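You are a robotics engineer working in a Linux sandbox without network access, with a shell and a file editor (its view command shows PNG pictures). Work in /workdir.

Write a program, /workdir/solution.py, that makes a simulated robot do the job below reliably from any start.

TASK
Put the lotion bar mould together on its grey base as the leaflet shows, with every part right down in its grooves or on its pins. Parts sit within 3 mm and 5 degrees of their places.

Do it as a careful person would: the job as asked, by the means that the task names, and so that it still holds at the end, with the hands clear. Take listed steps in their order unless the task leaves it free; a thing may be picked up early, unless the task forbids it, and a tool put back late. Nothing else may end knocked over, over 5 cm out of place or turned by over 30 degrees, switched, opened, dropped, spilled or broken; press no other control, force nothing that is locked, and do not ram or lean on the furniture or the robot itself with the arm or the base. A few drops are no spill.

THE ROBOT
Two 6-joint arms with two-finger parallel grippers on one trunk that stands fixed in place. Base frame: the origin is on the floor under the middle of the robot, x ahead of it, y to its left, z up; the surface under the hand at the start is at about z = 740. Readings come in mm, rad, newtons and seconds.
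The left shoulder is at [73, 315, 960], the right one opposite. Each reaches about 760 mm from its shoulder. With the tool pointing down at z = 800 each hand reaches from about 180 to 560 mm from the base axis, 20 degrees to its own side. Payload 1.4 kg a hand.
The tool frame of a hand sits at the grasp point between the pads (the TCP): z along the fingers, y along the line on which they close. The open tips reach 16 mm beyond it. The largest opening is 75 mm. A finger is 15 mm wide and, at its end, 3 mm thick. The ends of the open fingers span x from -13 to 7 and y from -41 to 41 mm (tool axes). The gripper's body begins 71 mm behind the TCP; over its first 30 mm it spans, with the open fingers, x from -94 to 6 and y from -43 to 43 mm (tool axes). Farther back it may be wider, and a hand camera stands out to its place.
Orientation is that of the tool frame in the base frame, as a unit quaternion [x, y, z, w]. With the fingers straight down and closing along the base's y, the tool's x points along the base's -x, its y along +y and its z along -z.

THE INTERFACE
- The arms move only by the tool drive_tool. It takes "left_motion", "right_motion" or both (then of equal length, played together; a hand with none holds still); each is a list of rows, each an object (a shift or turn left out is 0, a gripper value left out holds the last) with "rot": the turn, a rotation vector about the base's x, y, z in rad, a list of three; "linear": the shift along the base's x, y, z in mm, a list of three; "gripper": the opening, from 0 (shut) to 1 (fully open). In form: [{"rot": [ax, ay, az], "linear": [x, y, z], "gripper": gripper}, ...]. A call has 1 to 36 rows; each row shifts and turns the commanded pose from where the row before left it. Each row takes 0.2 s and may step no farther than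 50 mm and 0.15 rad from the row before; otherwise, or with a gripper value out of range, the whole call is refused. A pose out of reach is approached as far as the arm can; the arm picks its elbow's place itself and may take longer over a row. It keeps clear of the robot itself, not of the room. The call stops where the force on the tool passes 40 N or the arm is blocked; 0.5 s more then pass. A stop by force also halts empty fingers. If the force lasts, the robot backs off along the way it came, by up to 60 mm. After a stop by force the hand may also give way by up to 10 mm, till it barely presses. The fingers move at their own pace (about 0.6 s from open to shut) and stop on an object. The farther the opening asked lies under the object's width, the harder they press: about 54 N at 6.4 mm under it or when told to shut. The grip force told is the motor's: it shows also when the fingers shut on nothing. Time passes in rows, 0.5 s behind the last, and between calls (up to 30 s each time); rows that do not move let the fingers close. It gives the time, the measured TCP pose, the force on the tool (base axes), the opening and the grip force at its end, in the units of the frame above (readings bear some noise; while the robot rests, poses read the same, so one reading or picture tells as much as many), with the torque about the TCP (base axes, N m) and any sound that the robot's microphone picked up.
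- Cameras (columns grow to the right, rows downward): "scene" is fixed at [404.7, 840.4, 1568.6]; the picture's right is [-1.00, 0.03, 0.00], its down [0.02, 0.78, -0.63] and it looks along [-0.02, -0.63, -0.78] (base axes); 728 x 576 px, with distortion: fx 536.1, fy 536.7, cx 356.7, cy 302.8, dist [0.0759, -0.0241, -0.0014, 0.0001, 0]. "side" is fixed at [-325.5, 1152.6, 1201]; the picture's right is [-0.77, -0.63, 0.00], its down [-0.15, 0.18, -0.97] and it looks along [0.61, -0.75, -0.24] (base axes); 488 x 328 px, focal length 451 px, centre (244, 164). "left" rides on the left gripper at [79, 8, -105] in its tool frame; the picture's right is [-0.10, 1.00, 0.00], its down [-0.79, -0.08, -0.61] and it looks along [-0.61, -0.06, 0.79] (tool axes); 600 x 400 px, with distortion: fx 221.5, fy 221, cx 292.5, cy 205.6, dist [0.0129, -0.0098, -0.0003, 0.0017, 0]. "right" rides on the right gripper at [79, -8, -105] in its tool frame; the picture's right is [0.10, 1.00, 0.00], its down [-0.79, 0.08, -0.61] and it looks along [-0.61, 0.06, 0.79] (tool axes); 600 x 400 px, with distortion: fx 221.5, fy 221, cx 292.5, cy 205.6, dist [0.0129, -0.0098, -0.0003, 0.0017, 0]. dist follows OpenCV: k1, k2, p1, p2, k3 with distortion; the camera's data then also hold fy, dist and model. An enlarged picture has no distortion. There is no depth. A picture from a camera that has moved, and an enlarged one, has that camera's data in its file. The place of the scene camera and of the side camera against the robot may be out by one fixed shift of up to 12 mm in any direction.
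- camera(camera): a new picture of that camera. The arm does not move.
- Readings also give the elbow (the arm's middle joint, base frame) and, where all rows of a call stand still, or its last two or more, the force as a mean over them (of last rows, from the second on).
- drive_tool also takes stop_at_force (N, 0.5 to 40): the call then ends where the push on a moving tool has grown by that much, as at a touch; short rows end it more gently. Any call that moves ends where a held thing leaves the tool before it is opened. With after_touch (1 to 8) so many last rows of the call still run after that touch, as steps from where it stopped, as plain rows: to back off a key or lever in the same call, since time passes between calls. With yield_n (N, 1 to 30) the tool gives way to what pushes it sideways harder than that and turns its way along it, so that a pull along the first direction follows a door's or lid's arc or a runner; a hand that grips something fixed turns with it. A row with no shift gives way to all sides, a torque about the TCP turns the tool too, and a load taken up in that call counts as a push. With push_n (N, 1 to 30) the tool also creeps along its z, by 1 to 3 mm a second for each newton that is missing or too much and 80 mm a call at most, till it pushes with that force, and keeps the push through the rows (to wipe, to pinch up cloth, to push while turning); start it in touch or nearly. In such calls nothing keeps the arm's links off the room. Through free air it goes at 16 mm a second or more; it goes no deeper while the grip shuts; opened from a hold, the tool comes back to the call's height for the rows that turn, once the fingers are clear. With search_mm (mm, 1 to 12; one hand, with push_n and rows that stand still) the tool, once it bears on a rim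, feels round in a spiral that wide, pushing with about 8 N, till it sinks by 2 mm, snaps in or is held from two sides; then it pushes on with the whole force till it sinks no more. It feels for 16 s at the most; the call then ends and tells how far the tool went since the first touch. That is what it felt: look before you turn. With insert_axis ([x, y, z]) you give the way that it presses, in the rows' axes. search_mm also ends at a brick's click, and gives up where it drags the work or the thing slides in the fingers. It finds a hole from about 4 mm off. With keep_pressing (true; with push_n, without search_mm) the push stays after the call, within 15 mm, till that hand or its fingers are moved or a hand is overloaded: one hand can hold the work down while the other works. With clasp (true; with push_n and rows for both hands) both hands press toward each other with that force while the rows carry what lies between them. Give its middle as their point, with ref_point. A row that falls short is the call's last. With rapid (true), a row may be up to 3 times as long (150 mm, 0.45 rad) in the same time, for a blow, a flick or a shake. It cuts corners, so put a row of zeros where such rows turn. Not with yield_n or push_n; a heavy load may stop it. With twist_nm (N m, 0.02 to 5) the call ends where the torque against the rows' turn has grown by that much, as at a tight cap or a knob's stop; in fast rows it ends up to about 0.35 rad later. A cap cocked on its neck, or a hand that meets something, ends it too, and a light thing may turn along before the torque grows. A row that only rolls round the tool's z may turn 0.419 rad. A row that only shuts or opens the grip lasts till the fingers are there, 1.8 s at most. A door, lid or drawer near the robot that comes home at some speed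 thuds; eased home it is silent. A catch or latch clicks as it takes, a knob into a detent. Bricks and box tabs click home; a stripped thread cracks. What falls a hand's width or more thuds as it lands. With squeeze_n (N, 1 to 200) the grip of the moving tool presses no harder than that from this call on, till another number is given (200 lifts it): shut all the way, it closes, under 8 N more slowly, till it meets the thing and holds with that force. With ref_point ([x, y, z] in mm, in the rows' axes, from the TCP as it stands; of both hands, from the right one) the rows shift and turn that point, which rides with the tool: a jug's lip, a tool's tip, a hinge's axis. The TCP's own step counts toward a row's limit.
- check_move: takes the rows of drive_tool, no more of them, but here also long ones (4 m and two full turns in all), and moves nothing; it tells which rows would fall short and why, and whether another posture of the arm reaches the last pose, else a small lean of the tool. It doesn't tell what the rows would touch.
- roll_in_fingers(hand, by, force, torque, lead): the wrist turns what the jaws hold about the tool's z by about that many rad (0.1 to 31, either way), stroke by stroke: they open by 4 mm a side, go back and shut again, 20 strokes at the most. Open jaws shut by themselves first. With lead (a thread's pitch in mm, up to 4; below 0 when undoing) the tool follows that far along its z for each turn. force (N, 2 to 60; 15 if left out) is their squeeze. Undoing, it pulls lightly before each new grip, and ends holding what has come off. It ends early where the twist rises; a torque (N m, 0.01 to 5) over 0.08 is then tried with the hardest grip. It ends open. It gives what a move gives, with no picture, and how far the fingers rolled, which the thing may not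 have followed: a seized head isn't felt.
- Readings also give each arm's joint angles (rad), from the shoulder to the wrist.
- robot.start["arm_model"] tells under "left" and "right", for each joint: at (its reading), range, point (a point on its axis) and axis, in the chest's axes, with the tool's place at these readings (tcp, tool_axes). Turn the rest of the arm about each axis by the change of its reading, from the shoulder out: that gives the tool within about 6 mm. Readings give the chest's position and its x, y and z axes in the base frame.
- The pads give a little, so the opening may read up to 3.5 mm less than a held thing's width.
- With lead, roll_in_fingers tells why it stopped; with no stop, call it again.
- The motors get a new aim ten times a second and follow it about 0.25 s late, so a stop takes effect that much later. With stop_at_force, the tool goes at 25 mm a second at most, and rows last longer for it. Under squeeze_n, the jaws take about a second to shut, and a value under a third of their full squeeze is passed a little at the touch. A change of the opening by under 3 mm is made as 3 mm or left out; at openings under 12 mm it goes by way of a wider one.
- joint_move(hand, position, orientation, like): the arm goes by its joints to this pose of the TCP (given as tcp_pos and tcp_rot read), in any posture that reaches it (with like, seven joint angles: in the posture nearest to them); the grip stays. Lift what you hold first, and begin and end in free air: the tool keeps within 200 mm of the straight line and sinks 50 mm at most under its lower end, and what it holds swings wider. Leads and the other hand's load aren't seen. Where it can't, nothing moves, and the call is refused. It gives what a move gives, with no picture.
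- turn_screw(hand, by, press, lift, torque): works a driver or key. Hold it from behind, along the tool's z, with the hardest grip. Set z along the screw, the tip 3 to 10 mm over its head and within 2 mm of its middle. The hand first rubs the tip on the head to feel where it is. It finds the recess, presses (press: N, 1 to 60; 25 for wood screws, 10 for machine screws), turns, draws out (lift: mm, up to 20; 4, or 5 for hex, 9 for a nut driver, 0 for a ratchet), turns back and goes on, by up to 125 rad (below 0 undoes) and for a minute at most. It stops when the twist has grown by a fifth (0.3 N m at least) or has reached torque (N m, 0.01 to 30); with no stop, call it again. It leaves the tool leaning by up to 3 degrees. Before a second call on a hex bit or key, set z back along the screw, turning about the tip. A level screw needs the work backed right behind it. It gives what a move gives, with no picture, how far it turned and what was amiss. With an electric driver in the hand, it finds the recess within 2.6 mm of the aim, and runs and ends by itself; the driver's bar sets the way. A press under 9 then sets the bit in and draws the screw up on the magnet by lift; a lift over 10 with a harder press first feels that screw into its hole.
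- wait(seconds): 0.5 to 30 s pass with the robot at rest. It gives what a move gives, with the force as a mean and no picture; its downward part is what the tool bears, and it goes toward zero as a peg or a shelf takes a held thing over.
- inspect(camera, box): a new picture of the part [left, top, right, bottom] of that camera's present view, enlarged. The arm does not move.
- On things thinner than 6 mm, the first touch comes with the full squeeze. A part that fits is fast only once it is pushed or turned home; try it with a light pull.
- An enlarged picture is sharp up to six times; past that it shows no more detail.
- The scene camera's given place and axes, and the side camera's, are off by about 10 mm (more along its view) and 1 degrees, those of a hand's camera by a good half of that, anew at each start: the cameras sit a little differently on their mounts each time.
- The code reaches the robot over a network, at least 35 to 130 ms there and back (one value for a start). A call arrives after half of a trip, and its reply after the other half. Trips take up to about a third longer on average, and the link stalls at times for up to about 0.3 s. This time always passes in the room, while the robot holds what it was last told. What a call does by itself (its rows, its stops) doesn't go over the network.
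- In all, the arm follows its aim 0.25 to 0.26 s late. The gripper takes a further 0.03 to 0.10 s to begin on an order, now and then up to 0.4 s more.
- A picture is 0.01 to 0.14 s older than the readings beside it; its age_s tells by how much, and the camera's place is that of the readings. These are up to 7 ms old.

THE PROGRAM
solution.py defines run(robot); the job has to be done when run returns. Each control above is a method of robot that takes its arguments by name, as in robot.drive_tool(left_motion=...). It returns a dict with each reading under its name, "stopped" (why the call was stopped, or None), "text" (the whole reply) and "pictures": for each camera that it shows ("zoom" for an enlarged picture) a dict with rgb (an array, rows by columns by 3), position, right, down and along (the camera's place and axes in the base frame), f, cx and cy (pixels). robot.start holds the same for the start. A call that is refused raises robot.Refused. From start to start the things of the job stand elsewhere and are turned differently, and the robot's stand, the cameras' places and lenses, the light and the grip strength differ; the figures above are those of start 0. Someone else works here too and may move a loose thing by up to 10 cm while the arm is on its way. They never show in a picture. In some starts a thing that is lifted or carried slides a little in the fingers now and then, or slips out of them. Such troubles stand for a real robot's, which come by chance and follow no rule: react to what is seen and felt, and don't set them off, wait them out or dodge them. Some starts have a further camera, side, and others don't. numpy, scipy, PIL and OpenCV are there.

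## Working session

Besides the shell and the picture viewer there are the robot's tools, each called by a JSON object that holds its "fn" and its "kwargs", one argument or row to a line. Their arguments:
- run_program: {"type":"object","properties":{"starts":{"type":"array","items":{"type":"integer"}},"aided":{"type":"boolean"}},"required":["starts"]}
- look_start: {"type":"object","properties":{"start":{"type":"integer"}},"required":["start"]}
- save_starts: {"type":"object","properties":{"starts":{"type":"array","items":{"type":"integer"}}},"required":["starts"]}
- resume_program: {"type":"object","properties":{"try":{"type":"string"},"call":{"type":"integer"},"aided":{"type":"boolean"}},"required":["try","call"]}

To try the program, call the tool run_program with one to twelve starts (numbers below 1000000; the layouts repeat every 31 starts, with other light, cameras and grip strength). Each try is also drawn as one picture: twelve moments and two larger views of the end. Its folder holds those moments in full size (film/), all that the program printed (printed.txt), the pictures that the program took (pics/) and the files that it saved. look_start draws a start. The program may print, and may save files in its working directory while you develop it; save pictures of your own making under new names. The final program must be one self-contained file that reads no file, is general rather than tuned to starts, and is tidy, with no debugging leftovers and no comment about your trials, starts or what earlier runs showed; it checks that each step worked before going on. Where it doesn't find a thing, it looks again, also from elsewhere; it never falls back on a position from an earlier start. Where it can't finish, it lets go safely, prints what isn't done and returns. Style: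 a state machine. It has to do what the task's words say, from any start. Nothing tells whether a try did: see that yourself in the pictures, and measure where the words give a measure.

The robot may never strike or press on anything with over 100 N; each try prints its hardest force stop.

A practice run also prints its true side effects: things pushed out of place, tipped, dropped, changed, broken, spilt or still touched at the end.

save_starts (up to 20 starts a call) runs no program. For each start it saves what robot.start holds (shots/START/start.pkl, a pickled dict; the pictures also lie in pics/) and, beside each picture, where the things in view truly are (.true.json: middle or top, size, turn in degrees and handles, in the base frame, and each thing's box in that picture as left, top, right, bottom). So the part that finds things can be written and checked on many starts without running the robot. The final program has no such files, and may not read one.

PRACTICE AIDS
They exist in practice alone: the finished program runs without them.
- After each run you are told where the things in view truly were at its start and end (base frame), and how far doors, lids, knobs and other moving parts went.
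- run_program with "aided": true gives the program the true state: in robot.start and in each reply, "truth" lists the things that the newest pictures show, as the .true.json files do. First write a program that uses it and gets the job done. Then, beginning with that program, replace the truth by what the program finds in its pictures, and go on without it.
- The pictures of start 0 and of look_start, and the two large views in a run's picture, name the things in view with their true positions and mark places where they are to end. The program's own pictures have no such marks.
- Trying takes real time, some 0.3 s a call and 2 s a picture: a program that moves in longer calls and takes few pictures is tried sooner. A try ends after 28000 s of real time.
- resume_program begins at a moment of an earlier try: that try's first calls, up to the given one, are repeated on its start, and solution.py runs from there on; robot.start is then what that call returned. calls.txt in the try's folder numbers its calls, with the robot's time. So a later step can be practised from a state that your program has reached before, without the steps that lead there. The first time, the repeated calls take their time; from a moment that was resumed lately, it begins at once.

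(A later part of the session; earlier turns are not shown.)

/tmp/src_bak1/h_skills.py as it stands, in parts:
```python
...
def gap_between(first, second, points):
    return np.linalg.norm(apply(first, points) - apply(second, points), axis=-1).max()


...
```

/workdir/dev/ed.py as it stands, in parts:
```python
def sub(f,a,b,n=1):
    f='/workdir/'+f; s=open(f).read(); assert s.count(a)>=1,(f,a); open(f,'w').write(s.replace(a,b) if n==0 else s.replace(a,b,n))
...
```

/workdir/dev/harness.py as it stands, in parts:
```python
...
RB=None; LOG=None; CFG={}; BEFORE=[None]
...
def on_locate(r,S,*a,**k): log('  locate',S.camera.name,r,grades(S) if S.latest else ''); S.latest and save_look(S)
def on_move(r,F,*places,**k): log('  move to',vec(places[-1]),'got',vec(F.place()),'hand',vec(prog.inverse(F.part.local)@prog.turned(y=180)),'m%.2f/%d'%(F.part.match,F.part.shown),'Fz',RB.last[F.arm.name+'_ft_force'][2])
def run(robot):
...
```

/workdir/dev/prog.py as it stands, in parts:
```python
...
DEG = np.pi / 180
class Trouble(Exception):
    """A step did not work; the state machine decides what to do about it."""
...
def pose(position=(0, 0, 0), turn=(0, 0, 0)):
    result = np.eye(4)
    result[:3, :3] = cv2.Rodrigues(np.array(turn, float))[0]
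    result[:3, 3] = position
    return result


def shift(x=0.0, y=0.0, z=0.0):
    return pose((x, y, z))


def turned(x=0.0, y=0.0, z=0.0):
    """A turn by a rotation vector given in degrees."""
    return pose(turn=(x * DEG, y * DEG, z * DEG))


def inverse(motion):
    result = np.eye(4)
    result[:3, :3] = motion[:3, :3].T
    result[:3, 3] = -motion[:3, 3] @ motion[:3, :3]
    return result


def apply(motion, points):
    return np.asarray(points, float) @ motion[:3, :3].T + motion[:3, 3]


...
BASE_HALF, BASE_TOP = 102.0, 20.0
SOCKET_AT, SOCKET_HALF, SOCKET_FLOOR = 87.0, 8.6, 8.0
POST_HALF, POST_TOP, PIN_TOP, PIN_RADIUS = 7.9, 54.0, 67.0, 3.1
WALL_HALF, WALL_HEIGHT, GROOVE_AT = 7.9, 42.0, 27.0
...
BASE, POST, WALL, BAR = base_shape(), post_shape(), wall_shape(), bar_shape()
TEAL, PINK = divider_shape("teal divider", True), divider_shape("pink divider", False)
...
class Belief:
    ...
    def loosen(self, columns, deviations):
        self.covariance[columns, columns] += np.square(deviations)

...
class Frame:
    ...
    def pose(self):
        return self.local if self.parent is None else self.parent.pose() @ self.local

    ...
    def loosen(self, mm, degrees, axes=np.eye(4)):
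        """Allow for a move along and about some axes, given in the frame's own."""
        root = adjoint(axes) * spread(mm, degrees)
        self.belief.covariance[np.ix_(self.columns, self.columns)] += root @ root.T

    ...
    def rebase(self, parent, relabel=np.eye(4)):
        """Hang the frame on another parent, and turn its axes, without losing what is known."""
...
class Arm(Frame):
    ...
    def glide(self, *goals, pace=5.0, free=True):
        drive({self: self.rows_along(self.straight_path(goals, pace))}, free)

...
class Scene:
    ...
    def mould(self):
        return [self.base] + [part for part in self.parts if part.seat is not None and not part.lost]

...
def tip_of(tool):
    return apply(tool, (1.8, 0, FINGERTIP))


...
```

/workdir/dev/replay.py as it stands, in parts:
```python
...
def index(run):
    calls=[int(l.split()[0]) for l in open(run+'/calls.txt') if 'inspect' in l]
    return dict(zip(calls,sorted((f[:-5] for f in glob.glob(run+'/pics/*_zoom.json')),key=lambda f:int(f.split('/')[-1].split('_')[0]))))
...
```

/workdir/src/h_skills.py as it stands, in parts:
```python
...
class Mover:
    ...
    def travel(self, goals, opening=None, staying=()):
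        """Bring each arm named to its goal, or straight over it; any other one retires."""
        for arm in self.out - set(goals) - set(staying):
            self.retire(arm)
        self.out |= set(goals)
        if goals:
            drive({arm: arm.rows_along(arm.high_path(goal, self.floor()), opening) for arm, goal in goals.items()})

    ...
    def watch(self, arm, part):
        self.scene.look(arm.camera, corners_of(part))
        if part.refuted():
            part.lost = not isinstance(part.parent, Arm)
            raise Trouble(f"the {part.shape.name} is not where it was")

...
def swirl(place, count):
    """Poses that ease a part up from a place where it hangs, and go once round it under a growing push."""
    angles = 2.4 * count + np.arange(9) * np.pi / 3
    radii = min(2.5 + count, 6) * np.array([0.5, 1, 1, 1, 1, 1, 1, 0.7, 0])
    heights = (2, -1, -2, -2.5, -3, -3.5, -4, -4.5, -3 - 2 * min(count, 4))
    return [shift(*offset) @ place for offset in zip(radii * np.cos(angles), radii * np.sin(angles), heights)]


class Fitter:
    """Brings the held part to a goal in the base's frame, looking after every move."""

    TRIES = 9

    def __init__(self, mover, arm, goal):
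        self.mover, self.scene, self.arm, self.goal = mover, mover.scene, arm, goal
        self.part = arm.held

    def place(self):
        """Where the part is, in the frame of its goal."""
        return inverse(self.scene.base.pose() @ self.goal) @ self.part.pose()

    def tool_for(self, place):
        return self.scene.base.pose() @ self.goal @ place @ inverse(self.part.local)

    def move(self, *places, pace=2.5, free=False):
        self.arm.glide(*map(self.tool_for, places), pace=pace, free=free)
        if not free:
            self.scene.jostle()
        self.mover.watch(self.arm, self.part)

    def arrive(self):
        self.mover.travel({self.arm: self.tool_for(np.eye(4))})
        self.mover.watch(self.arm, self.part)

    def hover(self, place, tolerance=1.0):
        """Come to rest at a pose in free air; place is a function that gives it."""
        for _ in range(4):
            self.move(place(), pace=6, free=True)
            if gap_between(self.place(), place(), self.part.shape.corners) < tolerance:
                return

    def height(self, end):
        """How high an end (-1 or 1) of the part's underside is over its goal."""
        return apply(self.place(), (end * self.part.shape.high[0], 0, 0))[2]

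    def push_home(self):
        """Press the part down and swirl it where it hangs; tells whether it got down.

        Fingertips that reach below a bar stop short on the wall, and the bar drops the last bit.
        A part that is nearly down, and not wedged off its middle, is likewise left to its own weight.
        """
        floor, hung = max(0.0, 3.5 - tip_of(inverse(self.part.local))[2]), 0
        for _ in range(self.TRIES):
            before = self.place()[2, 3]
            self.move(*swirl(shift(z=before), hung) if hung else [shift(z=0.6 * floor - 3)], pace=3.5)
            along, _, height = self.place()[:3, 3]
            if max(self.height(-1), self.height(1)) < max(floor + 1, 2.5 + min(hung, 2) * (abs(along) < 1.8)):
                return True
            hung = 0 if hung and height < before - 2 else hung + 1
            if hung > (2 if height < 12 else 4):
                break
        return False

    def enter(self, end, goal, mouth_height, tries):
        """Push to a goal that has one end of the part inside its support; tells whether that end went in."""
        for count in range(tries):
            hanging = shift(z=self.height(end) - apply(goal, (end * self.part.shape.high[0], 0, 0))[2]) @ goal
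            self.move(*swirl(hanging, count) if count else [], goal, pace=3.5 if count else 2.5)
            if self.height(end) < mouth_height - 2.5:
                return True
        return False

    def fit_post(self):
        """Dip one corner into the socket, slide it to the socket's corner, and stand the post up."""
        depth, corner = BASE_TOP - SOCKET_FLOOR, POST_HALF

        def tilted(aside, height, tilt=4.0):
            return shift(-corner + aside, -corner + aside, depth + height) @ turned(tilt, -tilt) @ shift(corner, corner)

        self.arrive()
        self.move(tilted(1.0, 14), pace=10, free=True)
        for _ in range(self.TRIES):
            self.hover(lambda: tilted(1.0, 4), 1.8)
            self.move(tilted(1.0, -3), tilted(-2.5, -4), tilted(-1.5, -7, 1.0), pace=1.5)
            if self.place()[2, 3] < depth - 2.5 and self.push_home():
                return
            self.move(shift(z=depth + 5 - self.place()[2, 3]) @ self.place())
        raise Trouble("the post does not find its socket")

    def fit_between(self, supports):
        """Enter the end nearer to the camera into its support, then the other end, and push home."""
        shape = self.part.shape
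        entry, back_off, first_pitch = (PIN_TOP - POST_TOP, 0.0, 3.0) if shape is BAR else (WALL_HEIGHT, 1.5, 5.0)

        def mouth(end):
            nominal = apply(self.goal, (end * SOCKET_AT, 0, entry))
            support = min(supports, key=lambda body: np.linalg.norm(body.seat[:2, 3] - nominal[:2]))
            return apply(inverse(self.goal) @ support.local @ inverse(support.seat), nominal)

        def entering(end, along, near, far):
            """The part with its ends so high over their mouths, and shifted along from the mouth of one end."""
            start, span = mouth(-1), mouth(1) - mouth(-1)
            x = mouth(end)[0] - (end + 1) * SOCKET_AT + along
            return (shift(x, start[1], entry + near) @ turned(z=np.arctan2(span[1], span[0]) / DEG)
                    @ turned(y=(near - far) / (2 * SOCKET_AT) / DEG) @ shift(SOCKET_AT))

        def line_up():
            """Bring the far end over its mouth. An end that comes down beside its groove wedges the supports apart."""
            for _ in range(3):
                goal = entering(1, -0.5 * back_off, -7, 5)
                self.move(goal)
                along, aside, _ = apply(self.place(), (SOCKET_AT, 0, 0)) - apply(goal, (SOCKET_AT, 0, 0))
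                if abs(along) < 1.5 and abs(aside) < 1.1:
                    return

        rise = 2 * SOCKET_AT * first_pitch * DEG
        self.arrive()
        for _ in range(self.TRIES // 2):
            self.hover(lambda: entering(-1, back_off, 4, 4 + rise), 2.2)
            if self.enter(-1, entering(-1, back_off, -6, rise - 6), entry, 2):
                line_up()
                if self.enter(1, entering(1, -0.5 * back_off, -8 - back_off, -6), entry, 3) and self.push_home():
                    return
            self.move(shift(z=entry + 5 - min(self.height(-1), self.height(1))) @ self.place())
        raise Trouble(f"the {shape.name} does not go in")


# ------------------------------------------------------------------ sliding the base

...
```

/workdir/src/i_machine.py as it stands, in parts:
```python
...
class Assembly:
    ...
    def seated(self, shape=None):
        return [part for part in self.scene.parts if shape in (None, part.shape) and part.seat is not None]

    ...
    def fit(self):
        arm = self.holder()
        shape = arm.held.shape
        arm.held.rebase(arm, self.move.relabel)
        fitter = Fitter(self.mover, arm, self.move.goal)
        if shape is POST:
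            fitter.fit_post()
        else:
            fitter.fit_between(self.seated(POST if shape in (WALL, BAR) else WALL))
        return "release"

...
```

```bash
cd /workdir && cp -r src /tmp/src_bak5 && cat dev/ed.py && python3 - <<'E'
import sys; sys.path.insert(0,'dev')
from ed import *
s=open('src/h_skills.py').read()
a=s.index('class Fitter:'); b=s.index('# ------------------------------------------------------------------ sliding the base')
new='''class Fitter:
    """Brings the held part to a goal in the base's frame, looking after every move."""

    def __init__(self, mover, arm, goal):
        self.mover, self.scene, self.arm, self.goal = mover, mover.scene, arm, goal
        self.part = arm.held

    def place(self):
        """Where the part is, in the frame of its goal."""
        return inverse(self.scene.base.pose() @ self.goal) @ self.part.pose()

    def tool_for(self, place):
        return self.scene.base.pose() @ self.goal @ place @ inverse(self.part.local)

    def jostle(self):
        self.scene.jostle()

    def move(self, *places, pace=2.5, free=False):
        self.arm.glide(*map(self.tool_for, places), pace=pace, free=free)
        if not free:
            self.jostle()
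        self.mover.watch(self.arm, self.part)

    def arrive(self):
        self.mover.travel({self.arm: self.tool_for(np.eye(4))})
        self.mover.watch(self.arm, self.part)

    def hover(self, place, tolerance):
        """Come to rest at a pose in free air; place is a function that gives it."""
        for _ in range(4):
            self.move(place(), pace=6, free=True)
            if gap_between(self.place(), place(), self.part.shape.corners) < tolerance:
                return

    def height(self, end):
        """How high an end (-1 or 1) of the part's underside is over its goal."""
        return apply(self.place(), (end * self.part.shape.high[0], 0, 0))[2]

    def push_home(self):
        """Press the part down and swirl it where it hangs; tells whether it got down.

        Fingertips that reach below a bar stop short on the wall, and the bar drops the last bit.
        A part that is nearly down, and not wedged off its middle, is likewise left to its own weight.
        """
        floor, hung = max(0.0, 3.5 - tip_of(inverse(self.part.local))[2]), 0
        for _ in range(9):
            before = self.place()[2, 3]
            self.move(*swirl(shift(z=before), hung) if hung else [shift(z=0.6 * floor - 3)], pace=3.5)
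            along, _, height = self.place()[:3, 3]
            if max(self.height(-1), self.height(1)) < max(floor + 1, 2.5 + min(hung, 2) * (abs(along) < 1.8)):
                return True
            hung = 0 if hung and height < before - 2 else hung + 1
            if hung > (2 if height < 12 else 4):
                break
        return False


class PostFitter(Fitter):
    """Dips one corner of a post into the socket, slides it to the socket's corner, and stands the post up."""

    DEPTH = BASE_TOP - SOCKET_FLOOR

    def tilted(self, aside, height, tilt=4.0):
        return (shift(aside - POST_HALF, aside - POST_HALF, self.DEPTH + height) @ turned(tilt, -tilt)
                @ shift(POST_HALF, POST_HALF))

    def fit(self):
        self.arrive()
        self.move(self.tilted(1.0, 14), pace=10, free=True)
        for _ in range(9):
            self.hover(lambda: self.tilted(1.0, 4), 1.8)
            self.move(self.tilted(1.0, -3), self.tilted(-2.5, -4), self.tilted(-1.5, -7, 1.0), pace=1.5)
            if self.place()[2, 3] < self.DEPTH - 2.5 and self.push_home():
                return
            self.move(shift(z=self.DEPTH + 5 - self.place()[2, 3]) @ self.place())
        raise Trouble("the post does not find its socket")


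class SpanFitter(Fitter):
    """Enters the near end of a long part (-1, the camera's side) into its support, then the far end (1).

    The supports lean outwards easily, so an end can also come down beside its groove and wedge them apart.
    """

    # The height of the supports' mouths, how far the near end keeps back from its place, and the first rise of the far end.
    WAYS = {WALL: (WALL_HEIGHT, 1.5, 15), TEAL: (WALL_HEIGHT, 0.8, 15), PINK: (WALL_HEIGHT, 0.8, 15),
            BAR: (PIN_TOP - POST_TOP, 0.0, 9)}

    def __init__(self, mover, arm, goal):
        super().__init__(mover, arm, goal)
        self.entry, self.back_off, self.rise = self.WAYS[self.part.shape]
        self.grooved = self.part.shape is not BAR

    def support(self, end):
        shape, spot = WALL if self.part.shape in (TEAL, PINK) else POST, apply(self.goal, (end * SOCKET_AT, 0, 0))
        return min((body for body in self.scene.mould() if body.shape is shape),
                   key=lambda body: np.linalg.norm(body.seat[:3, 3] - spot))

    def mouth(self, end):
        """The middle of a support where the part enters it, as the support now leans."""
        support = self.support(end)
        return apply(inverse(self.goal) @ support.local @ inverse(support.seat) @ self.goal, (end * SOCKET_AT, 0, self.entry))

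    def bites(self, end, least):
        """Whether an end reaches at least so many mm into its groove."""
        level = np.clip(self.entry - self.height(end), 0, self.entry)
        tip = apply(self.place(), (end * self.part.shape.high[0], 0, level))
        return not self.grooved or WALL_HALF - end * (self.mouth(end)[0] - tip[0]) > least

    def jostle(self):
        super().jostle()
        support = self.support(-1)
        if self.grooved:
            support.loosen((0.2, 0.2, 0.05), (1.5, 1.5, 0.5) if support.shape is POST else (1, 0, 0.2))

    def entering(self, end, along, near, far):
        """The part with its ends so high over their mouths, and shifted along from the mouth of one end."""
        start, span = self.mouth(-1), self.mouth(1) - self.mouth(-1)
        x = self.mouth(end)[0] - (end + 1) * SOCKET_AT + along
        return (shift(x, start[1], self.entry + near) @ turned(z=np.arctan2(span[1], span[0]) / DEG)
                @ turned(y=(near - far) / (2 * SOCKET_AT) / DEG) @ shift(SOCKET_AT))

    def enter(self, end, goal, tries):
        """Push to a goal that has one end of the part inside its support; tells whether that end went down."""
        for count in range(tries):
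            hanging = shift(z=self.height(end) - apply(goal, (end * self.part.shape.high[0], 0, 0))[2]) @ goal
            self.move(*swirl(hanging, count) if count else [], goal, pace=3.5 if count else 2.5)
            if self.height(end) < self.entry - 2.5:
                return True
        return False

    def line_up(self):
        """Bring the far end over its mouth; tells whether the near end has kept to its groove."""
        wiggle = []
        for _ in range(4):
            goal = self.entering(1, -0.4 * self.grooved, -7, 5)
            self.move(*(offset @ goal for offset in wiggle), goal)
            wiggle = [] if self.bites(-1, 1.5) else [shift(-1.5, 3), shift(-1.5, -3)]
            error = apply(self.place(), (SOCKET_AT, 0, 0)) - apply(goal, (SOCKET_AT, 0, 0))
            if not wiggle and abs(error[:2]).max() < 1.15:
                break
        return not wiggle

    def fit(self):
        self.arrive()
        for _ in range(4):
            self.hover(lambda: self.entering(-1, self.back_off, 4, 4 + self.rise), 2.2)
            if (self.enter(-1, self.entering(-1, self.back_off, -6, self.rise - 6), 2) and self.line_up()
                    and self.enter(1, self.entering(1, -0.4 * self.grooved, -8 - 1.5 * self.grooved, -6), 3)
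                    and self.push_home() and self.bites(-1, 1.15) and self.bites(1, 1.15)):
                return
            self.move(shift(z=self.entry + 5 - min(self.height(-1), self.height(1))) @ self.place())
        raise Trouble(f"the {self.part.shape.name} does not go in")


'''
open('src/h_skills.py','w').write(s[:a]+new+s[b:])
sub('src/i_machine.py','''        shape = arm.held.shape
        arm.held.rebase(arm, self.move.relabel)
        fitter = Fitter(self.mover, arm, self.move.goal)
        if shape is POST:
            fitter.fit_post()
        else:
            fitter.fit_between(self.seated(POST if shape in (WALL, BAR) else WALL))
''','''        arm.held.rebase(arm, self.move.relabel)
        fitter = PostFitter if arm.held.shape is POST else SpanFitter
        fitter(self.mover, arm, self.move.goal).fit()
''')
sub('dev/harness.py',"'Fz',RB.last[F.arm.name+'_ft_force'][2])","'Fz',RB.last[F.arm.name+'_ft_force'][2],*(['bite %.1f %.1f'%(bite(F,-1),bite(F,1))] if getattr(F,'grooved',0) else []))")
sub('dev/harness.py',"def on_move(","""def bite(F,end):
    tip=prog.apply(F.place(),(end*F.part.shape.high[0],0,np.clip(F.entry-F.height(end),0,F.entry))); return 7.9-end*(F.mouth(end)[0]-tip[0])
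def on_move(""")
E
python3 dev/build.py; cat dev/brief.py; cat dev/fits.py | head -40; ls runs | tail -5
```

```text
def sub(f,a,b,n=1):
    f='/workdir/'+f; s=open(f).read(); assert s.count(a)>=1,(f,a); open(f,'w').write(s.replace(a,b) if n==0 else s.replace(a,b,n))
def between(f,a,b,new):
    """replace from the start of a up to (not including) b"""
    f='/workdir/'+f; s=open(f).read(); i=s.index(a); j=s.index(b,i) if b else len(s); open(f,'w').write(s[:i]+new+s[j:])
"""brief.py RUN [from] [to] [-l]: log without looks"""
import sys,glob,re
a=[x for x in sys.argv[1:] if x!='-l']
for d in sorted((glob.glob('/workdir/runs/'+a[0]) or glob.glob('/workdir/runs/'+a[0]+'*'))):
    print('==',d); lo=int(a[1]) if len(a)>1 else 0; hi=int(a[2]) if len(a)>2 else 1e9; n=0
    for l in open(d+'/log.txt'):
        m=re.match(r'\[(\d+)\]',l); n=int(m.group(1)) if m else n
        if not lo<=n<=hi or (' look ' in l and 'FAIL' not in l and '-l' not in sys.argv) or re.match(r'\s+[~^]+$',l) or re.search('STATE (choose|release|fit) ',l): continue
        print(l.rstrip()[:190].replace('   ',' ').replace('-0.0 ','0 ').replace('0.0 ','0 ') if 0 else re.sub(r'(?<![\d.])-?0\.0\b','0',l.rstrip()).replace('   ',' ')[:190])
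"""fits.py RUNGLOB [shape letters]: one line a fit: commanded>got heights"""
import sys,glob,re
for d in sorted(glob.glob('/workdir/runs/'+sys.argv[1]+'*')):
    print('==',d); cur=None; name=''
    for l in open(d+'/log.txt'):
        m=re.search(r'STATE pick .*?(left|right) (\w+ ?\w*) at',l)
        if m: name=m.group(1)[0]+' '+m.group(2)[:6]
        if 'STATE fit' in l: cur=[l.split()[0],name]
        m=re.search(r'move to \((\S+) (\S+) (\S+) \|.*? got \((\S+) (\S+) (\S+) \|',l)
        if m and cur is not None: cur.append('%.0f>%.0f'%(float(m.group(3)),float(m.group(6))))
        if cur and ('STATE release' in l or 'PRINT' in l):
            if len(cur)-2>=int(sys.argv[2] if len(sys.argv)>2 else 0) or 'PRINT' in l: print(' '.join(cur)[:170],'!' if 'PRINT' in l else '')
            cur=None
025_start5
025_start7
025_start9
026_start16
026_start18
```

```bash
cd /workdir && grep -n "class SpanFitter\|class PostFitter\|def bites" dev/prog.py; grep -n "def bite" dev/harness.py; cat solution.py; cat dev/cfg.json; python3 -c "
import sys; sys.path.insert(0,'dev'); import harness; print('ok')"; df -h /workdir | tail -1
```

```text
1883:class PostFitter(Fitter):
1904:class SpanFitter(Fitter):
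1929:    def bites(self, end, least):
56:def bite(F,end):
import sys; sys.path.insert(0,'/workdir/dev')
import harness
def run(robot): harness.run(robot)
{}
ok
/dev/vda        252G   14G   68G  17% /
```

{"fn": "run_program", "kwargs": {
  "starts": [16,21,22,25,26,27,28,29,30,47]
}}

```text
start 16: the program ran to its end; ended at 610 s after 700 calls; force stops 0; side effects: none; picture: runs/027_start16/film.png
truly, at the start (base frame, mm): corner post middle [474.0, 422.0, 782.0], turned -90.0 degrees; corner post middle [474.0, 374.0, 782.0], turned -90.0 degrees; corner post middle [530.0, 422.0, 782.0], turned -90.0 degrees; corner post middle [530.0, 374.0, 782.0], turned -90.0 degrees; mould wall middle [502.0, 324.0, 770.0], turned 0.0 degrees; mould wall middle [502.0, 275.0, 770.0], turned 0.0 degrees; mould wall middle [502.0, 226.0, 770.0], turned 0.0 degrees; mould wall middle [502.0, 177.0, 770.0], turned 0.0 degrees; teal divider middle [502.0, -117.0, 770.0], turned 0.0 degrees; teal divider middle [502.0, -213.0, 770.0], turned 0.0 degrees; pink divider middle [502.0, -165.0, 770.0], turned 0.0 degrees; pink divider middle [502.0, -261.0, 770.0], turned 0.0 degrees; lock bar middle [502.0, -311.0, 762.0], turned 0.0 degrees; lock bar middle [502.0, -361.0, 762.0], turned 0.0 degrees
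truly, at the end (base frame, mm): corner post middle [587.0, 115.0, 790.0], turned -90.0 degrees; corner post middle [587.0, -59.0, 790.0], turned -90.0 degrees; corner post middle [413.0, 115.0, 790.0], turned -90.0 degrees; corner post middle [413.0, -59.0, 790.0], turned -90.0 degrees; mould wall middle [413.0, 29.0, 790.0], turned -90.0 degrees; mould wall middle [500.0, 115.0, 790.0], turned 0.0 degrees; mould wall middle [500.0, -59.0, 790.0], turned 0.0 degrees; mould wall middle [587.0, 27.0, 790.0], turned -90.0 degrees; teal divider middle [527.0, 28.0, 790.0], turned 90.0 degrees; teal divider middle [473.0, 28.0, 790.0], turned 90.0 degrees; pink divider middle [500.0, 55.0, 790.0], turned 0.0 degrees; pink divider middle [499.0, 1.0, 790.0], turned -1.0 degrees; lock bar middle [587.0, 28.0, 816.0], turned 90.0 degrees; lock bar middle [413.0, 28.0, 816.0], turned 90.0 degrees
The mould is put together.
calls 700 state None seated 14 real 1102 {'inspect': 254, 'drive_tool': 766}

start 21: the program ran to its end; ended at 850 s after 832 calls; force stops 0; side effects: none; picture: runs/027_start21/film.png
truly, at the start (base frame, mm): corner post middle [474.0, 422.0, 782.0], turned -90.0 degrees; corner post middle [474.0, 374.0, 782.0], turned -90.0 degrees; corner post middle [530.0, 422.0, 782.0], turned -90.0 degrees; corner post middle [530.0, 374.0, 782.0], turned -90.0 degrees; mould wall middle [502.0, 324.0, 770.0], turned 0.0 degrees; mould wall middle [502.0, 275.0, 770.0], turned 0.0 degrees; mould wall middle [472.0, 233.0, 770.0], turned 0.0 degrees; mould wall middle [502.0, 177.0, 770.0], turned 0.0 degrees; teal divider middle [502.0, -117.0, 770.0], turned 0.0 degrees; teal divider middle [502.0, -213.0, 770.0], turned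 0.0 degrees; pink divider middle [502.0, -165.0, 770.0], turned 0.0 degrees; pink divider middle [502.0, -261.0, 770.0], turned 0.0 degrees; lock bar middle [502.0, -311.0, 762.0], turned 0.0 degrees; lock bar middle [502.0, -361.0, 762.0], turned 0.0 degrees; mould base middle [502.0, 30.0, 759.0], turned -90.0 degrees; mould kit board middle [487.0, 30.0, 750.0], turned -90.0 degrees
truly, at the end (base frame, mm): corner post middle [584.0, 116.0, 790.0], turned -90.0 degrees; corner post middle [585.0, -58.0, 790.0], turned -90.0 degrees; corner post middle [410.0, 115.0, 790.0], turned -90.0 degrees; corner post middle [410.0, -59.0, 790.0], turned -90.0 degrees; mould wall middle [409.0, 28.0, 790.0], turned -90.0 degrees; mould wall middle [496.0, 116.0, 790.0], turned 0.0 degrees; mould wall middle [497.0, -59.0, 790.0], turned 0.0 degrees; mould wall middle [584.0, 29.0, 790.0], turned -90.0 degrees; teal divider middle [523.0, 28.0, 790.0], turned 90.0 degrees; teal divider middle [469.0, 28.0, 790.0], turned 90.0 degrees; pink divider middle [497.0, 55.0, 790.0], turned 0.0 degrees; pink divider middle [496.0, 2.0, 790.0], turned 0.0 degrees; lock bar middle [584.0, 29.0, 816.0], turned 90.0 degrees; lock bar middle [409.0, 28.0, 816.0], turned 90.0 degrees
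Trouble in state fit: the move was stopped: stopped in row 7 (left hand): the held thing left the tool; the commanded pose is now the measured one
The mould is put together.
calls 832 state None seated 14 real 1526 {'inspect': 340, 'drive_tool': 1059}

start 22: the program ran to its end; ended at 787 s after 791 calls; force stops 0; side effects: none; picture: runs/027_start22/film.png
truly, at the start (base frame, mm): corner post middle [524.0, 372.0, 782.0], turned -90.0 degrees; corner post middle [524.0, 324.0, 782.0], turned -90.0 degrees; corner post middle [580.0, 372.0, 782.0], turned -90.0 degrees; corner post middle [580.0, 324.0, 782.0], turned -90.0 degrees; mould wall middle [552.0, 274.0, 770.0], turned 0.0 degrees; mould wall middle [493.0, 211.0, 770.0], turned 177.0 degrees; mould wall middle [552.0, 176.0, 770.0], turned 0.0 degrees; mould wall middle [616.0, 140.0, 770.0], turned 179.0 degrees; teal divider middle [552.0, -167.0, 770.0], turned 0.0 degrees; teal divider middle [552.0, -263.0, 770.0], turned 0.0 degrees; pink divider middle [552.0, -215.0, 770.0], turned 0.0 degrees; pink divider middle [552.0, -311.0, 770.0], turned 0.0 degrees; lock bar middle [552.0, -361.0, 762.0], turned 0.0 degrees; lock bar middle [552.0, -411.0, 762.0], turned 0.0 degrees
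truly, at the end (base frame, mm): corner post middle [462.0, -107.0, 790.0], turned 180.0 degrees; corner post middle [636.0, -108.0, 790.0], turned -90.0 degrees; corner post middle [463.0, 68.0, 790.0], turned -90.0 degrees; corner post middle [637.0, 67.0, 790.0], turned -90.0 degrees; mould wall middle [549.0, 67.0, 790.0], turned 0.0 degrees; mould wall middle [637.0, -20.0, 790.0], turned 90.0 degrees; mould wall middle [549.0, -107.0, 790.0], turned 0.0 degrees; mould wall middle [462.0, -20.0, 790.0], turned 90.0 degrees; teal divider middle [576.0, -21.0, 790.0], turned 90.0 degrees; teal divider middle [522.0, -20.0, 790.0], turned 90.0 degrees; pink divider middle [548.0, -47.0, 790.0], turned 0.0 degrees; pink divider middle [549.0, 7.0, 790.0], turned 0.0 degrees; lock bar middle [637.0, -20.0, 816.0], turned 90.0 degrees; lock bar middle [462.0, -20.0, 816.0], turned 90.0 degrees
Trouble in state fit: the move was stopped: stopped in row 5 (left hand): the held thing left the tool; the commanded pose is now the measured one
The mould is put together.
calls 791 state None seated 14 real 1386 {'inspect': 301, 'drive_tool': 935}

start 25: the program ran to its end; ended at 1208 s after 1117 calls; force stops 0; side effects: none; picture: runs/027_start25/film.png
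truly, at the start (base frame, mm): corner post middle [524.0, 472.0, 782.0], turned -90.0 degrees; corner post middle [524.0, 424.0, 782.0], turned -90.0 degrees; corner post middle [580.0, 472.0, 782.0], turned -90.0 degrees; corner post middle [580.0, 424.0, 782.0], turned -90.0 degrees; mould wall middle [552.0, 374.0, 770.0], turned 0.0 degrees; mould wall middle [494.0, 511.0, 769.0], turned 89.0 degrees; mould wall middle [552.0, 276.0, 770.0], turned 0.0 degrees; mould wall middle [475.0, 232.0, 770.0], turned -169.0 degrees; teal divider middle [552.0, -67.0, 770.0], turned 0.0 degrees; teal divider middle [552.0, -163.0, 770.0], turned 0.0 degrees; pink divider middle [552.0, -115.0, 770.0], turned 0.0 degrees; pink divider middle [552.0, -211.0, 770.0], turned 0.0 degrees; lock bar middle [552.0, -261.0, 762.0], turned 0.0 degrees; lock bar middle [552.0, -311.0, 762.0], turned 0.0 degrees
truly, at the end (base frame, mm): corner post middle [467.0, -11.0, 790.0], turned -90.0 degrees; corner post middle [641.0, -10.0, 790.0], turned -90.0 degrees; corner post middle [640.0, 164.0, 790.0], turned -90.0 degrees; corner post middle [466.0, 163.0, 790.0], turned -90.0 degrees; mould wall middle [466.0, 76.0, 790.0], turned -90.0 degrees; mould wall middle [640.0, 78.0, 790.0], turned -90.0 degrees; mould wall middle [552.0, 164.0, 790.0], turned 1.0 degrees; mould wall middle [554.0, -11.0, 790.0], turned -179.0 degrees; teal divider middle [580.0, 77.0, 790.0], turned 90.0 degrees; teal divider middle [526.0, 77.0, 790.0], turned 90.0 degrees; pink divider middle [553.0, 104.0, 790.0], turned 1.0 degrees; pink divider middle [553.0, 50.0, 790.0], turned 0.0 degrees; lock bar middle [640.0, 77.0, 816.0], turned 90.0 degrees; lock bar middle [466.0, 76.0, 816.0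], turned 90.0 degrees
Trouble in state fit: the teal divider does not go in
Trouble in state fit: the teal divider does not go in
The mould is put together.
calls 1117 state None seated 14 real 2596 {'inspect': 466, 'drive_tool': 1965}

start 26: the program ran to its end; ended at 766 s after 795 calls; force stops 0; side effects: none; picture: runs/027_start26/film.png
truly, at the start (base frame, mm): corner post middle [524.0, 322.0, 782.0], turned -90.0 degrees; corner post middle [524.0, 274.0, 782.0], turned -90.0 degrees; corner post middle [580.0, 322.0, 782.0], turned -90.0 degrees; corner post middle [580.0, 274.0, 782.0], turned -90.0 degrees; mould wall middle [552.0, 224.0, 770.0], turned 0.0 degrees; mould wall middle [545.0, 165.0, 770.0], turned 177.0 degrees; mould wall middle [552.0, 126.0, 770.0], turned 0.0 degrees; mould wall middle [552.0, 77.0, 770.0], turned 0.0 degrees; teal divider middle [552.0, -217.0, 770.0], turned 0.0 degrees; teal divider middle [552.0, -313.0, 770.0], turned 0.0 degrees; pink divider middle [552.0, -265.0, 770.0], turned 0.0 degrees; pink divider middle [552.0, -361.0, 770.0], turned 0.0 degrees; lock bar middle [552.0, -411.0, 762.0], turned 0.0 degrees; lock bar middle [552.0, -461.0, 762.0], turned 0.0 degrees
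truly, at the end (base frame, mm): corner post middle [639.0, -158.0, 790.0], turned -91.0 degrees; corner post middle [641.0, 17.0, 790.0], turned -91.0 degrees; corner post middle [467.0, 18.0, 790.0], turned -91.0 degrees; corner post middle [465.0, -156.0, 790.0], turned 179.0 degrees; mould wall middle [640.0, -71.0, 790.0], turned 89.0 degrees; mould wall middle [552.0, -157.0, 790.0], turned 179.0 degrees; mould wall middle [554.0, 18.0, 790.0], turned -1.0 degrees; mould wall middle [466.0, -69.0, 790.0], turned -91.0 degrees; teal divider middle [580.0, -70.0, 790.0], turned 90.0 degrees; teal divider middle [526.0, -70.0, 790.0], turned 90.0 degrees; pink divider middle [553.0, -43.0, 790.0], turned -1.0 degrees; pink divider middle [553.0, -97.0, 790.0], turned -1.0 degrees; lock bar middle [640.0, -70.0, 816.0], turned 89.0 degrees; lock bar middle [466.0, -69.0, 816.0], turned 89.0 degrees
The mould is put together.
calls 795 state None seated 14 real 1244 {'inspect': 294, 'drive_tool': 836}

start 27: the program ran to its end; ended at 706 s after 733 calls; force stops 0; side effects: none; picture: runs/027_start27/film.png
truly, at the start (base frame, mm): corner post middle [474.0, 322.0, 782.0], turned -90.0 degrees; corner post middle [474.0, 274.0, 782.0], turned -90.0 degrees; corner post middle [530.0, 322.0, 782.0], turned -90.0 degrees; corner post middle [530.0, 274.0, 782.0], turned -90.0 degrees; mould wall middle [502.0, 224.0, 770.0], turned 0.0 degrees; mould wall middle [502.0, 175.0, 770.0], turned 0.0 degrees; mould wall middle [502.0, 126.0, 770.0], turned 0.0 degrees; mould wall middle [404.0, 71.0, 770.0], turned 178.0 degrees; teal divider middle [502.0, -217.0, 770.0], turned 0.0 degrees; teal divider middle [502.0, -313.0,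 770.0], turned 0.0 degrees; pink divider middle [502.0, -265.0, 770.0], turned 0.0 degrees; pink divider middle [502.0, -361.0, 770.0], turned 0.0 degrees; lock bar middle [502.0, -411.0, 762.0], turned 0.0 degrees; lock bar middle [502.0, -461.0, 762.0], turned 0.0 degrees
truly, at the end (base frame, mm): corner post middle [588.0, 20.0, 790.0], turned -90.0 degrees; corner post middle [586.0, -154.0, 790.0], turned -90.0 degrees; corner post middle [413.0, 21.0, 790.0], turned -90.0 degrees; corner post middle [412.0, -153.0, 790.0], turned 180.0 degrees; mould wall middle [412.0, -66.0, 790.0], turned -90.0 degrees; mould wall middle [500.0, 21.0, 790.0], turned 0.0 degrees; mould wall middle [587.0, -67.0, 790.0], turned -91.0 degrees; mould wall middle [499.0, -154.0, 790.0], turned 180.0 degrees; teal divider middle [526.0, -67.0, 790.0], turned 90.0 degrees; teal divider middle [472.0, -66.0, 790.0], turned 90.0 degrees; pink divider middle [499.0, -39.0, 790.0], turned -1.0 degrees; pink divider middle [499.0, -93.0, 790.0], turned -1.0 degrees; lock bar middle [587.0, -67.0, 816.0], turned 90.0 degrees; lock bar middle [413.0, -66.0, 816.0], turned 90.0 degrees
The mould is put together.
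calls 733 state None seated 14 real 1178 {'inspect': 300, 'drive_tool': 788}

start 28: the program ran to its end; ended at 688 s after 752 calls; force stops 0; side effects: none; picture: runs/027_start28/film.png
truly, at the start (base frame, mm): corner post middle [524.0, 372.0, 782.0], turned -90.0 degrees; corner post middle [524.0, 324.0, 782.0], turned -90.0 degrees; corner post middle [580.0, 372.0, 782.0], turned -90.0 degrees; corner post middle [580.0, 324.0, 782.0], turned -90.0 degrees; mould wall middle [552.0, 274.0, 770.0], turned 0.0 degrees; mould wall middle [473.0, 389.0, 770.0], turned -97.0 degrees; mould wall middle [530.0, 170.0, 770.0], turned -4.0 degrees; mould wall middle [552.0, 127.0, 770.0], turned 0.0 degrees; teal divider middle [552.0, -167.0, 770.0], turned 0.0 degrees; teal divider middle [552.0, -263.0, 770.0], turned 0.0 degrees; pink divider middle [552.0, -215.0, 770.0], turned 0.0 degrees; pink divider middle [552.0, -311.0, 770.0], turned 0.0 degrees; lock bar middle [552.0, -361.0, 762.0], turned 0.0 degrees; lock bar middle [552.0, -411.0, 762.0], turned 0.0 degrees
truly, at the end (base frame, mm): corner post middle [638.0, 67.0, 790.0], turned -90.0 degrees; corner post middle [639.0, -107.0, 790.0], turned -90.0 degrees; corner post middle [464.0, 66.0, 790.0], turned -90.0 degrees; corner post middle [465.0, -108.0, 790.0], turned -180.0 degrees; mould wall middle [464.0, -20.0, 790.0], turned -90.0 degrees; mould wall middle [551.0, 67.0, 790.0], turned -180.0 degrees; mould wall middle [552.0, -108.0, 790.0], turned 0.0 degrees; mould wall middle [639.0, -20.0, 790.0], turned -90.0 degrees; teal divider middle [579.0, -21.0, 790.0], turned 90.0 degrees; teal divider middle [525.0, -20.0, 790.0], turned 90.0 degrees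; pink divider middle [551.0, 6.0, 790.0], turned 0.0 degrees; pink divider middle [552.0, -48.0, 790.0], turned 0.0 degrees; lock bar middle [638.0, -20.0, 816.0], turned 90.0 degrees; lock bar middle [465.0, -21.0, 816.0], turned 90.0 degrees
The mould is put together.
calls 752 state None seated 14 real 1164 {'inspect': 283, 'drive_tool': 776}

start 29: the program ran to its end; ended at 703 s after 758 calls; force stops 0; side effects: none; picture: runs/027_start29/film.png
truly, at the start (base frame, mm): corner post middle [474.0, 322.0, 782.0], turned -90.0 degrees; corner post middle [474.0, 274.0, 782.0], turned -90.0 degrees; corner post middle [530.0, 322.0, 782.0], turned -90.0 degrees; corner post middle [530.0, 274.0, 782.0], turned -90.0 degrees; mould wall middle [502.0, 224.0, 770.0], turned 0.0 degrees; mould wall middle [502.0, 175.0, 770.0], turned 0.0 degrees; mould wall middle [502.0, 126.0, 770.0], turned 0.0 degrees; mould wall middle [502.0, 77.0, 770.0], turned 0.0 degrees; teal divider middle [502.0, -217.0, 770.0], turned 0.0 degrees; teal divider middle [502.0, -313.0, 770.0], turned 0.0 degrees; pink divider middle [502.0, -265.0, 770.0], turned 0.0 degrees; pink divider middle [502.0, -361.0, 770.0], turned 0.0 degrees; lock bar middle [502.0, -411.0, 762.0], turned 0.0 degrees; lock bar middle [502.0, -461.0, 762.0], turned 0.0 degrees
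truly, at the end (base frame, mm): corner post middle [586.0, 19.0, 790.0], turned -91.0 degrees; corner post middle [585.0, -155.0, 790.0], turned -90.0 degrees; corner post middle [412.0, 20.0, 790.0], turned -90.0 degrees; corner post middle [411.0, -155.0, 790.0], turned 180.0 degrees; mould wall middle [411.0, -67.0, 790.0], turned -90.0 degrees; mould wall middle [498.0, 19.0, 790.0], turned 0.0 degrees; mould wall middle [586.0, -68.0, 790.0], turned -90.0 degrees; mould wall middle [499.0, -155.0, 790.0], turned 0.0 degrees; teal divider middle [526.0, -68.0, 790.0], turned 90.0 degrees; teal divider middle [472.0, -67.0, 790.0], turned 90.0 degrees; pink divider middle [498.0, -40.0, 790.0], turned 0.0 degrees; pink divider middle [499.0, -94.0, 790.0], turned 0.0 degrees; lock bar middle [411.0, -68.0, 816.0], turned 90.0 degrees; lock bar middle [586.0, -68.0, 816.0], turned 90.0 degrees
The mould is put together.
calls 758 state None seated 14 real 1242 {'inspect': 272, 'drive_tool': 872}

start 30: the program ran to its end; ended at 880 s after 861 calls; force stops 0; side effects: none; picture: runs/027_start30/film.png
truly, at the start (base frame, mm): corner post middle [474.0, 472.0, 782.0], turned -90.0 degrees; corner post middle [474.0, 424.0, 782.0], turned -90.0 degrees; corner post middle [530.0, 472.0, 782.0], turned -90.0 degrees; corner post middle [530.0, 424.0, 782.0], turned -90.0 degrees; mould wall middle [502.0, 374.0, 770.0], turned 0.0 degrees; mould wall middle [392.0, 484.0, 770.0], turned 114.0 degrees; mould wall middle [543.0, 266.0, 770.0], turned 173.0 degrees; mould wall middle [502.0, 227.0, 770.0], turned 0.0 degrees; teal divider middle [502.0, -67.0, 770.0], turned 0.0 degrees; teal divider middle [502.0, -163.0, 770.0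], turned 0.0 degrees; pink divider middle [502.0, -115.0, 770.0], turned 0.0 degrees; pink divider middle [502.0, -211.0, 770.0], turned 0.0 degrees; lock bar middle [502.0, -261.0, 762.0], turned 0.0 degrees; lock bar middle [502.0, -311.0, 762.0], turned 0.0 degrees
truly, at the end (base frame, mm): corner post middle [415.0, -10.0, 790.0], turned -90.0 degrees; corner post middle [589.0, -9.0, 790.0], turned -90.0 degrees; corner post middle [588.0, 165.0, 790.0], turned -90.0 degrees; corner post middle [414.0, 164.0, 790.0], turned -90.0 degrees; mould wall middle [414.0, 77.0, 790.0], turned -90.0 degrees; mould wall middle [502.0, 165.0, 790.0], turned 0.0 degrees; mould wall middle [503.0, -9.0, 790.0], turned -180.0 degrees; mould wall middle [589.0, 79.0, 790.0], turned -90.0 degrees; teal divider middle [529.0, 78.0, 790.0], turned 91.0 degrees; teal divider middle [475.0, 78.0, 790.0], turned 91.0 degrees; pink divider middle [502.0, 105.0, 790.0], turned 0.0 degrees; pink divider middle [502.0, 51.0, 790.0], turned 1.0 degrees; lock bar middle [589.0, 79.0, 816.0], turned 90.0 degrees; lock bar middle [414.0, 77.0, 816.0], turned 90.0 degrees
The mould is put together.
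calls 861 state None seated 14 real 1824 {'inspect': 368, 'drive_tool': 1336}

start 47: the program ran to its end; ended at 687 s after 730 calls; force stops 0; side effects: none; picture: runs/027_start47/film.png
truly, at the start (base frame, mm): corner post middle [474.0, 422.0, 782.0], turned -90.0 degrees; corner post middle [474.0, 374.0, 782.0], turned -90.0 degrees; corner post middle [530.0, 422.0, 782.0], turned -90.0 degrees; corner post middle [530.0, 374.0, 782.0], turned -90.0 degrees; mould wall middle [502.0, 324.0, 770.0], turned 0.0 degrees; mould wall middle [502.0, 275.0, 770.0], turned 0.0 degrees; mould wall middle [502.0, 226.0, 770.0], turned 0.0 degrees; mould wall middle [502.0, 177.0, 770.0], turned 0.0 degrees; teal divider middle [502.0, -117.0, 770.0], turned 0.0 degrees; teal divider middle [502.0, -213.0, 770.0], turned 0.0 degrees; pink divider middle [502.0, -165.0, 770.0], turned 0.0 degrees; pink divider middle [502.0, -261.0, 770.0], turned 0.0 degrees; lock bar middle [502.0, -311.0, 762.0], turned 0.0 degrees; lock bar middle [502.0, -361.0, 762.0], turned 0.0 degrees
truly, at the end (base frame, mm): corner post middle [589.0, 116.0, 790.0], turned -90.0 degrees; corner post middle [590.0, -59.0, 790.0], turned -90.0 degrees; corner post middle [414.0, 114.0, 790.0], turned -90.0 degrees; corner post middle [415.0, -60.0, 790.0], turned -90.0 degrees; mould wall middle [414.0, 27.0, 790.0], turned -90.0 degrees; mould wall middle [501.0, 115.0, 790.0], turned 1.0 degrees; mould wall middle [502.0, -59.0, 790.0], turned 0.0 degrees; mould wall middle [589.0, 28.0, 790.0], turned -90.0 degrees; teal divider middle [528.0, 27.0, 790.0], turned 90.0 degrees; teal divider middle [474.0, 27.0, 790.0], turned 90.0 degrees; pink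 divider middle [501.0, 55.0, 790.0], turned 0.0 degrees; pink divider middle [501.0, 0.0, 790.0], turned 0.0 degrees; lock bar middle [589.0, 28.0, 816.0], turned 90.0 degrees; lock bar middle [415.0, 28.0, 816.0], turned 90.0 degrees
The mould is put together.
calls 730 state None seated 14 real 1226 {'inspect': 323, 'drive_tool': 817}
```

```bash
cd /workdir && for s in 21 22; do grep -n "STOPPED" runs/027_start$s/log.txt | cut -c1-60; done; python3 dev/fits.py 027 9 | cut -c1-200
```

```text
149:[247] STOPPED stopped in row 7 (left hand): the held thi
182:[309] STOPPED stopped in row 5 (left hand): the held thi
== /workdir/runs/027_start16
== /workdir/runs/027_start21
[246] l wall !
[328] l wall 54>51 54>51 54>55 44>48 44>44 41>41 34>38 34>37 -3>1 
[516] r teal d 54>54 54>53 44>44 41>42 41>40 34>38 34>38 34>37 51>49 54>54 44>42 41>40 34>38 34>35 -3>5 -0>5 -2>4 47>44 54>54 44>45 41>42 34>38 34>38 34>34 -3>4 -1>4 -3>4 
== /workdir/runs/027_start22
[308] l wall !
== /workdir/runs/027_start25
[243] l wall 54>51 54>54 44>45 41>41 41>40 41>40 41>40 34>36 -3>1 
[432] r teal d 54>52 54>49 54>53 54>53 44>46 41>43 34>37 34>38 34>35 -3>7 2>11 4>8 -3>7 2>9 2>5 -3>6 0>2 -3>7 52>48 54>51 54>54 44>45 41>42 34>35 -3>9 4>9 2>9 47>42 54>53 !
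[586] r teal d 54>53 54>53 44>45 41>41 41>39 34>33 -3>5 0>7 0>8 53>46 54>50 54>52 54>54 44>41 41>40 34>36 -3>2 -3>5 -2>2 -3>3 -2>-17 -3>27 22>20 -3>22 17>21 47>77 54>54 4 !
[742] r teal d 54>52 54>52 44>44 41>40 34>36 -3>2 -4>3 -4>6 48>43 54>52 54>52 54>53 44>48 44>48 55>53 54>51 54>56 54>52 44>43 44>45 41>44 34>37 34>38 34>33 -3>0 
== /workdir/runs/027_start26
== /workdir/runs/027_start27
== /workdir/runs/027_start28
== /workdir/runs/027_start29
[584] r pink d 54>56 54>54 54>52 54>53 44>46 44>43 41>41 41>41 41>41 41>41 34>33 -3>4 -2>4 -4>3 
== /workdir/runs/027_start30
[293] l wall 54>53 54>53 44>43 41>40 41>39 41>40 41>40 34>34 -3>1 
[594] r pink d 54>53 44>48 44>45 41>42 34>34 -3>5 -0>5 -2>4 48>44 54>54 44>44 41>40 41>41 41>40 41>40 34>44 34>35 -3>7 2>7 0>7 47>44 54>53 44>45 41>42 41>42 34>35 -3>6 1> 
== /workdir/runs/027_start47
```

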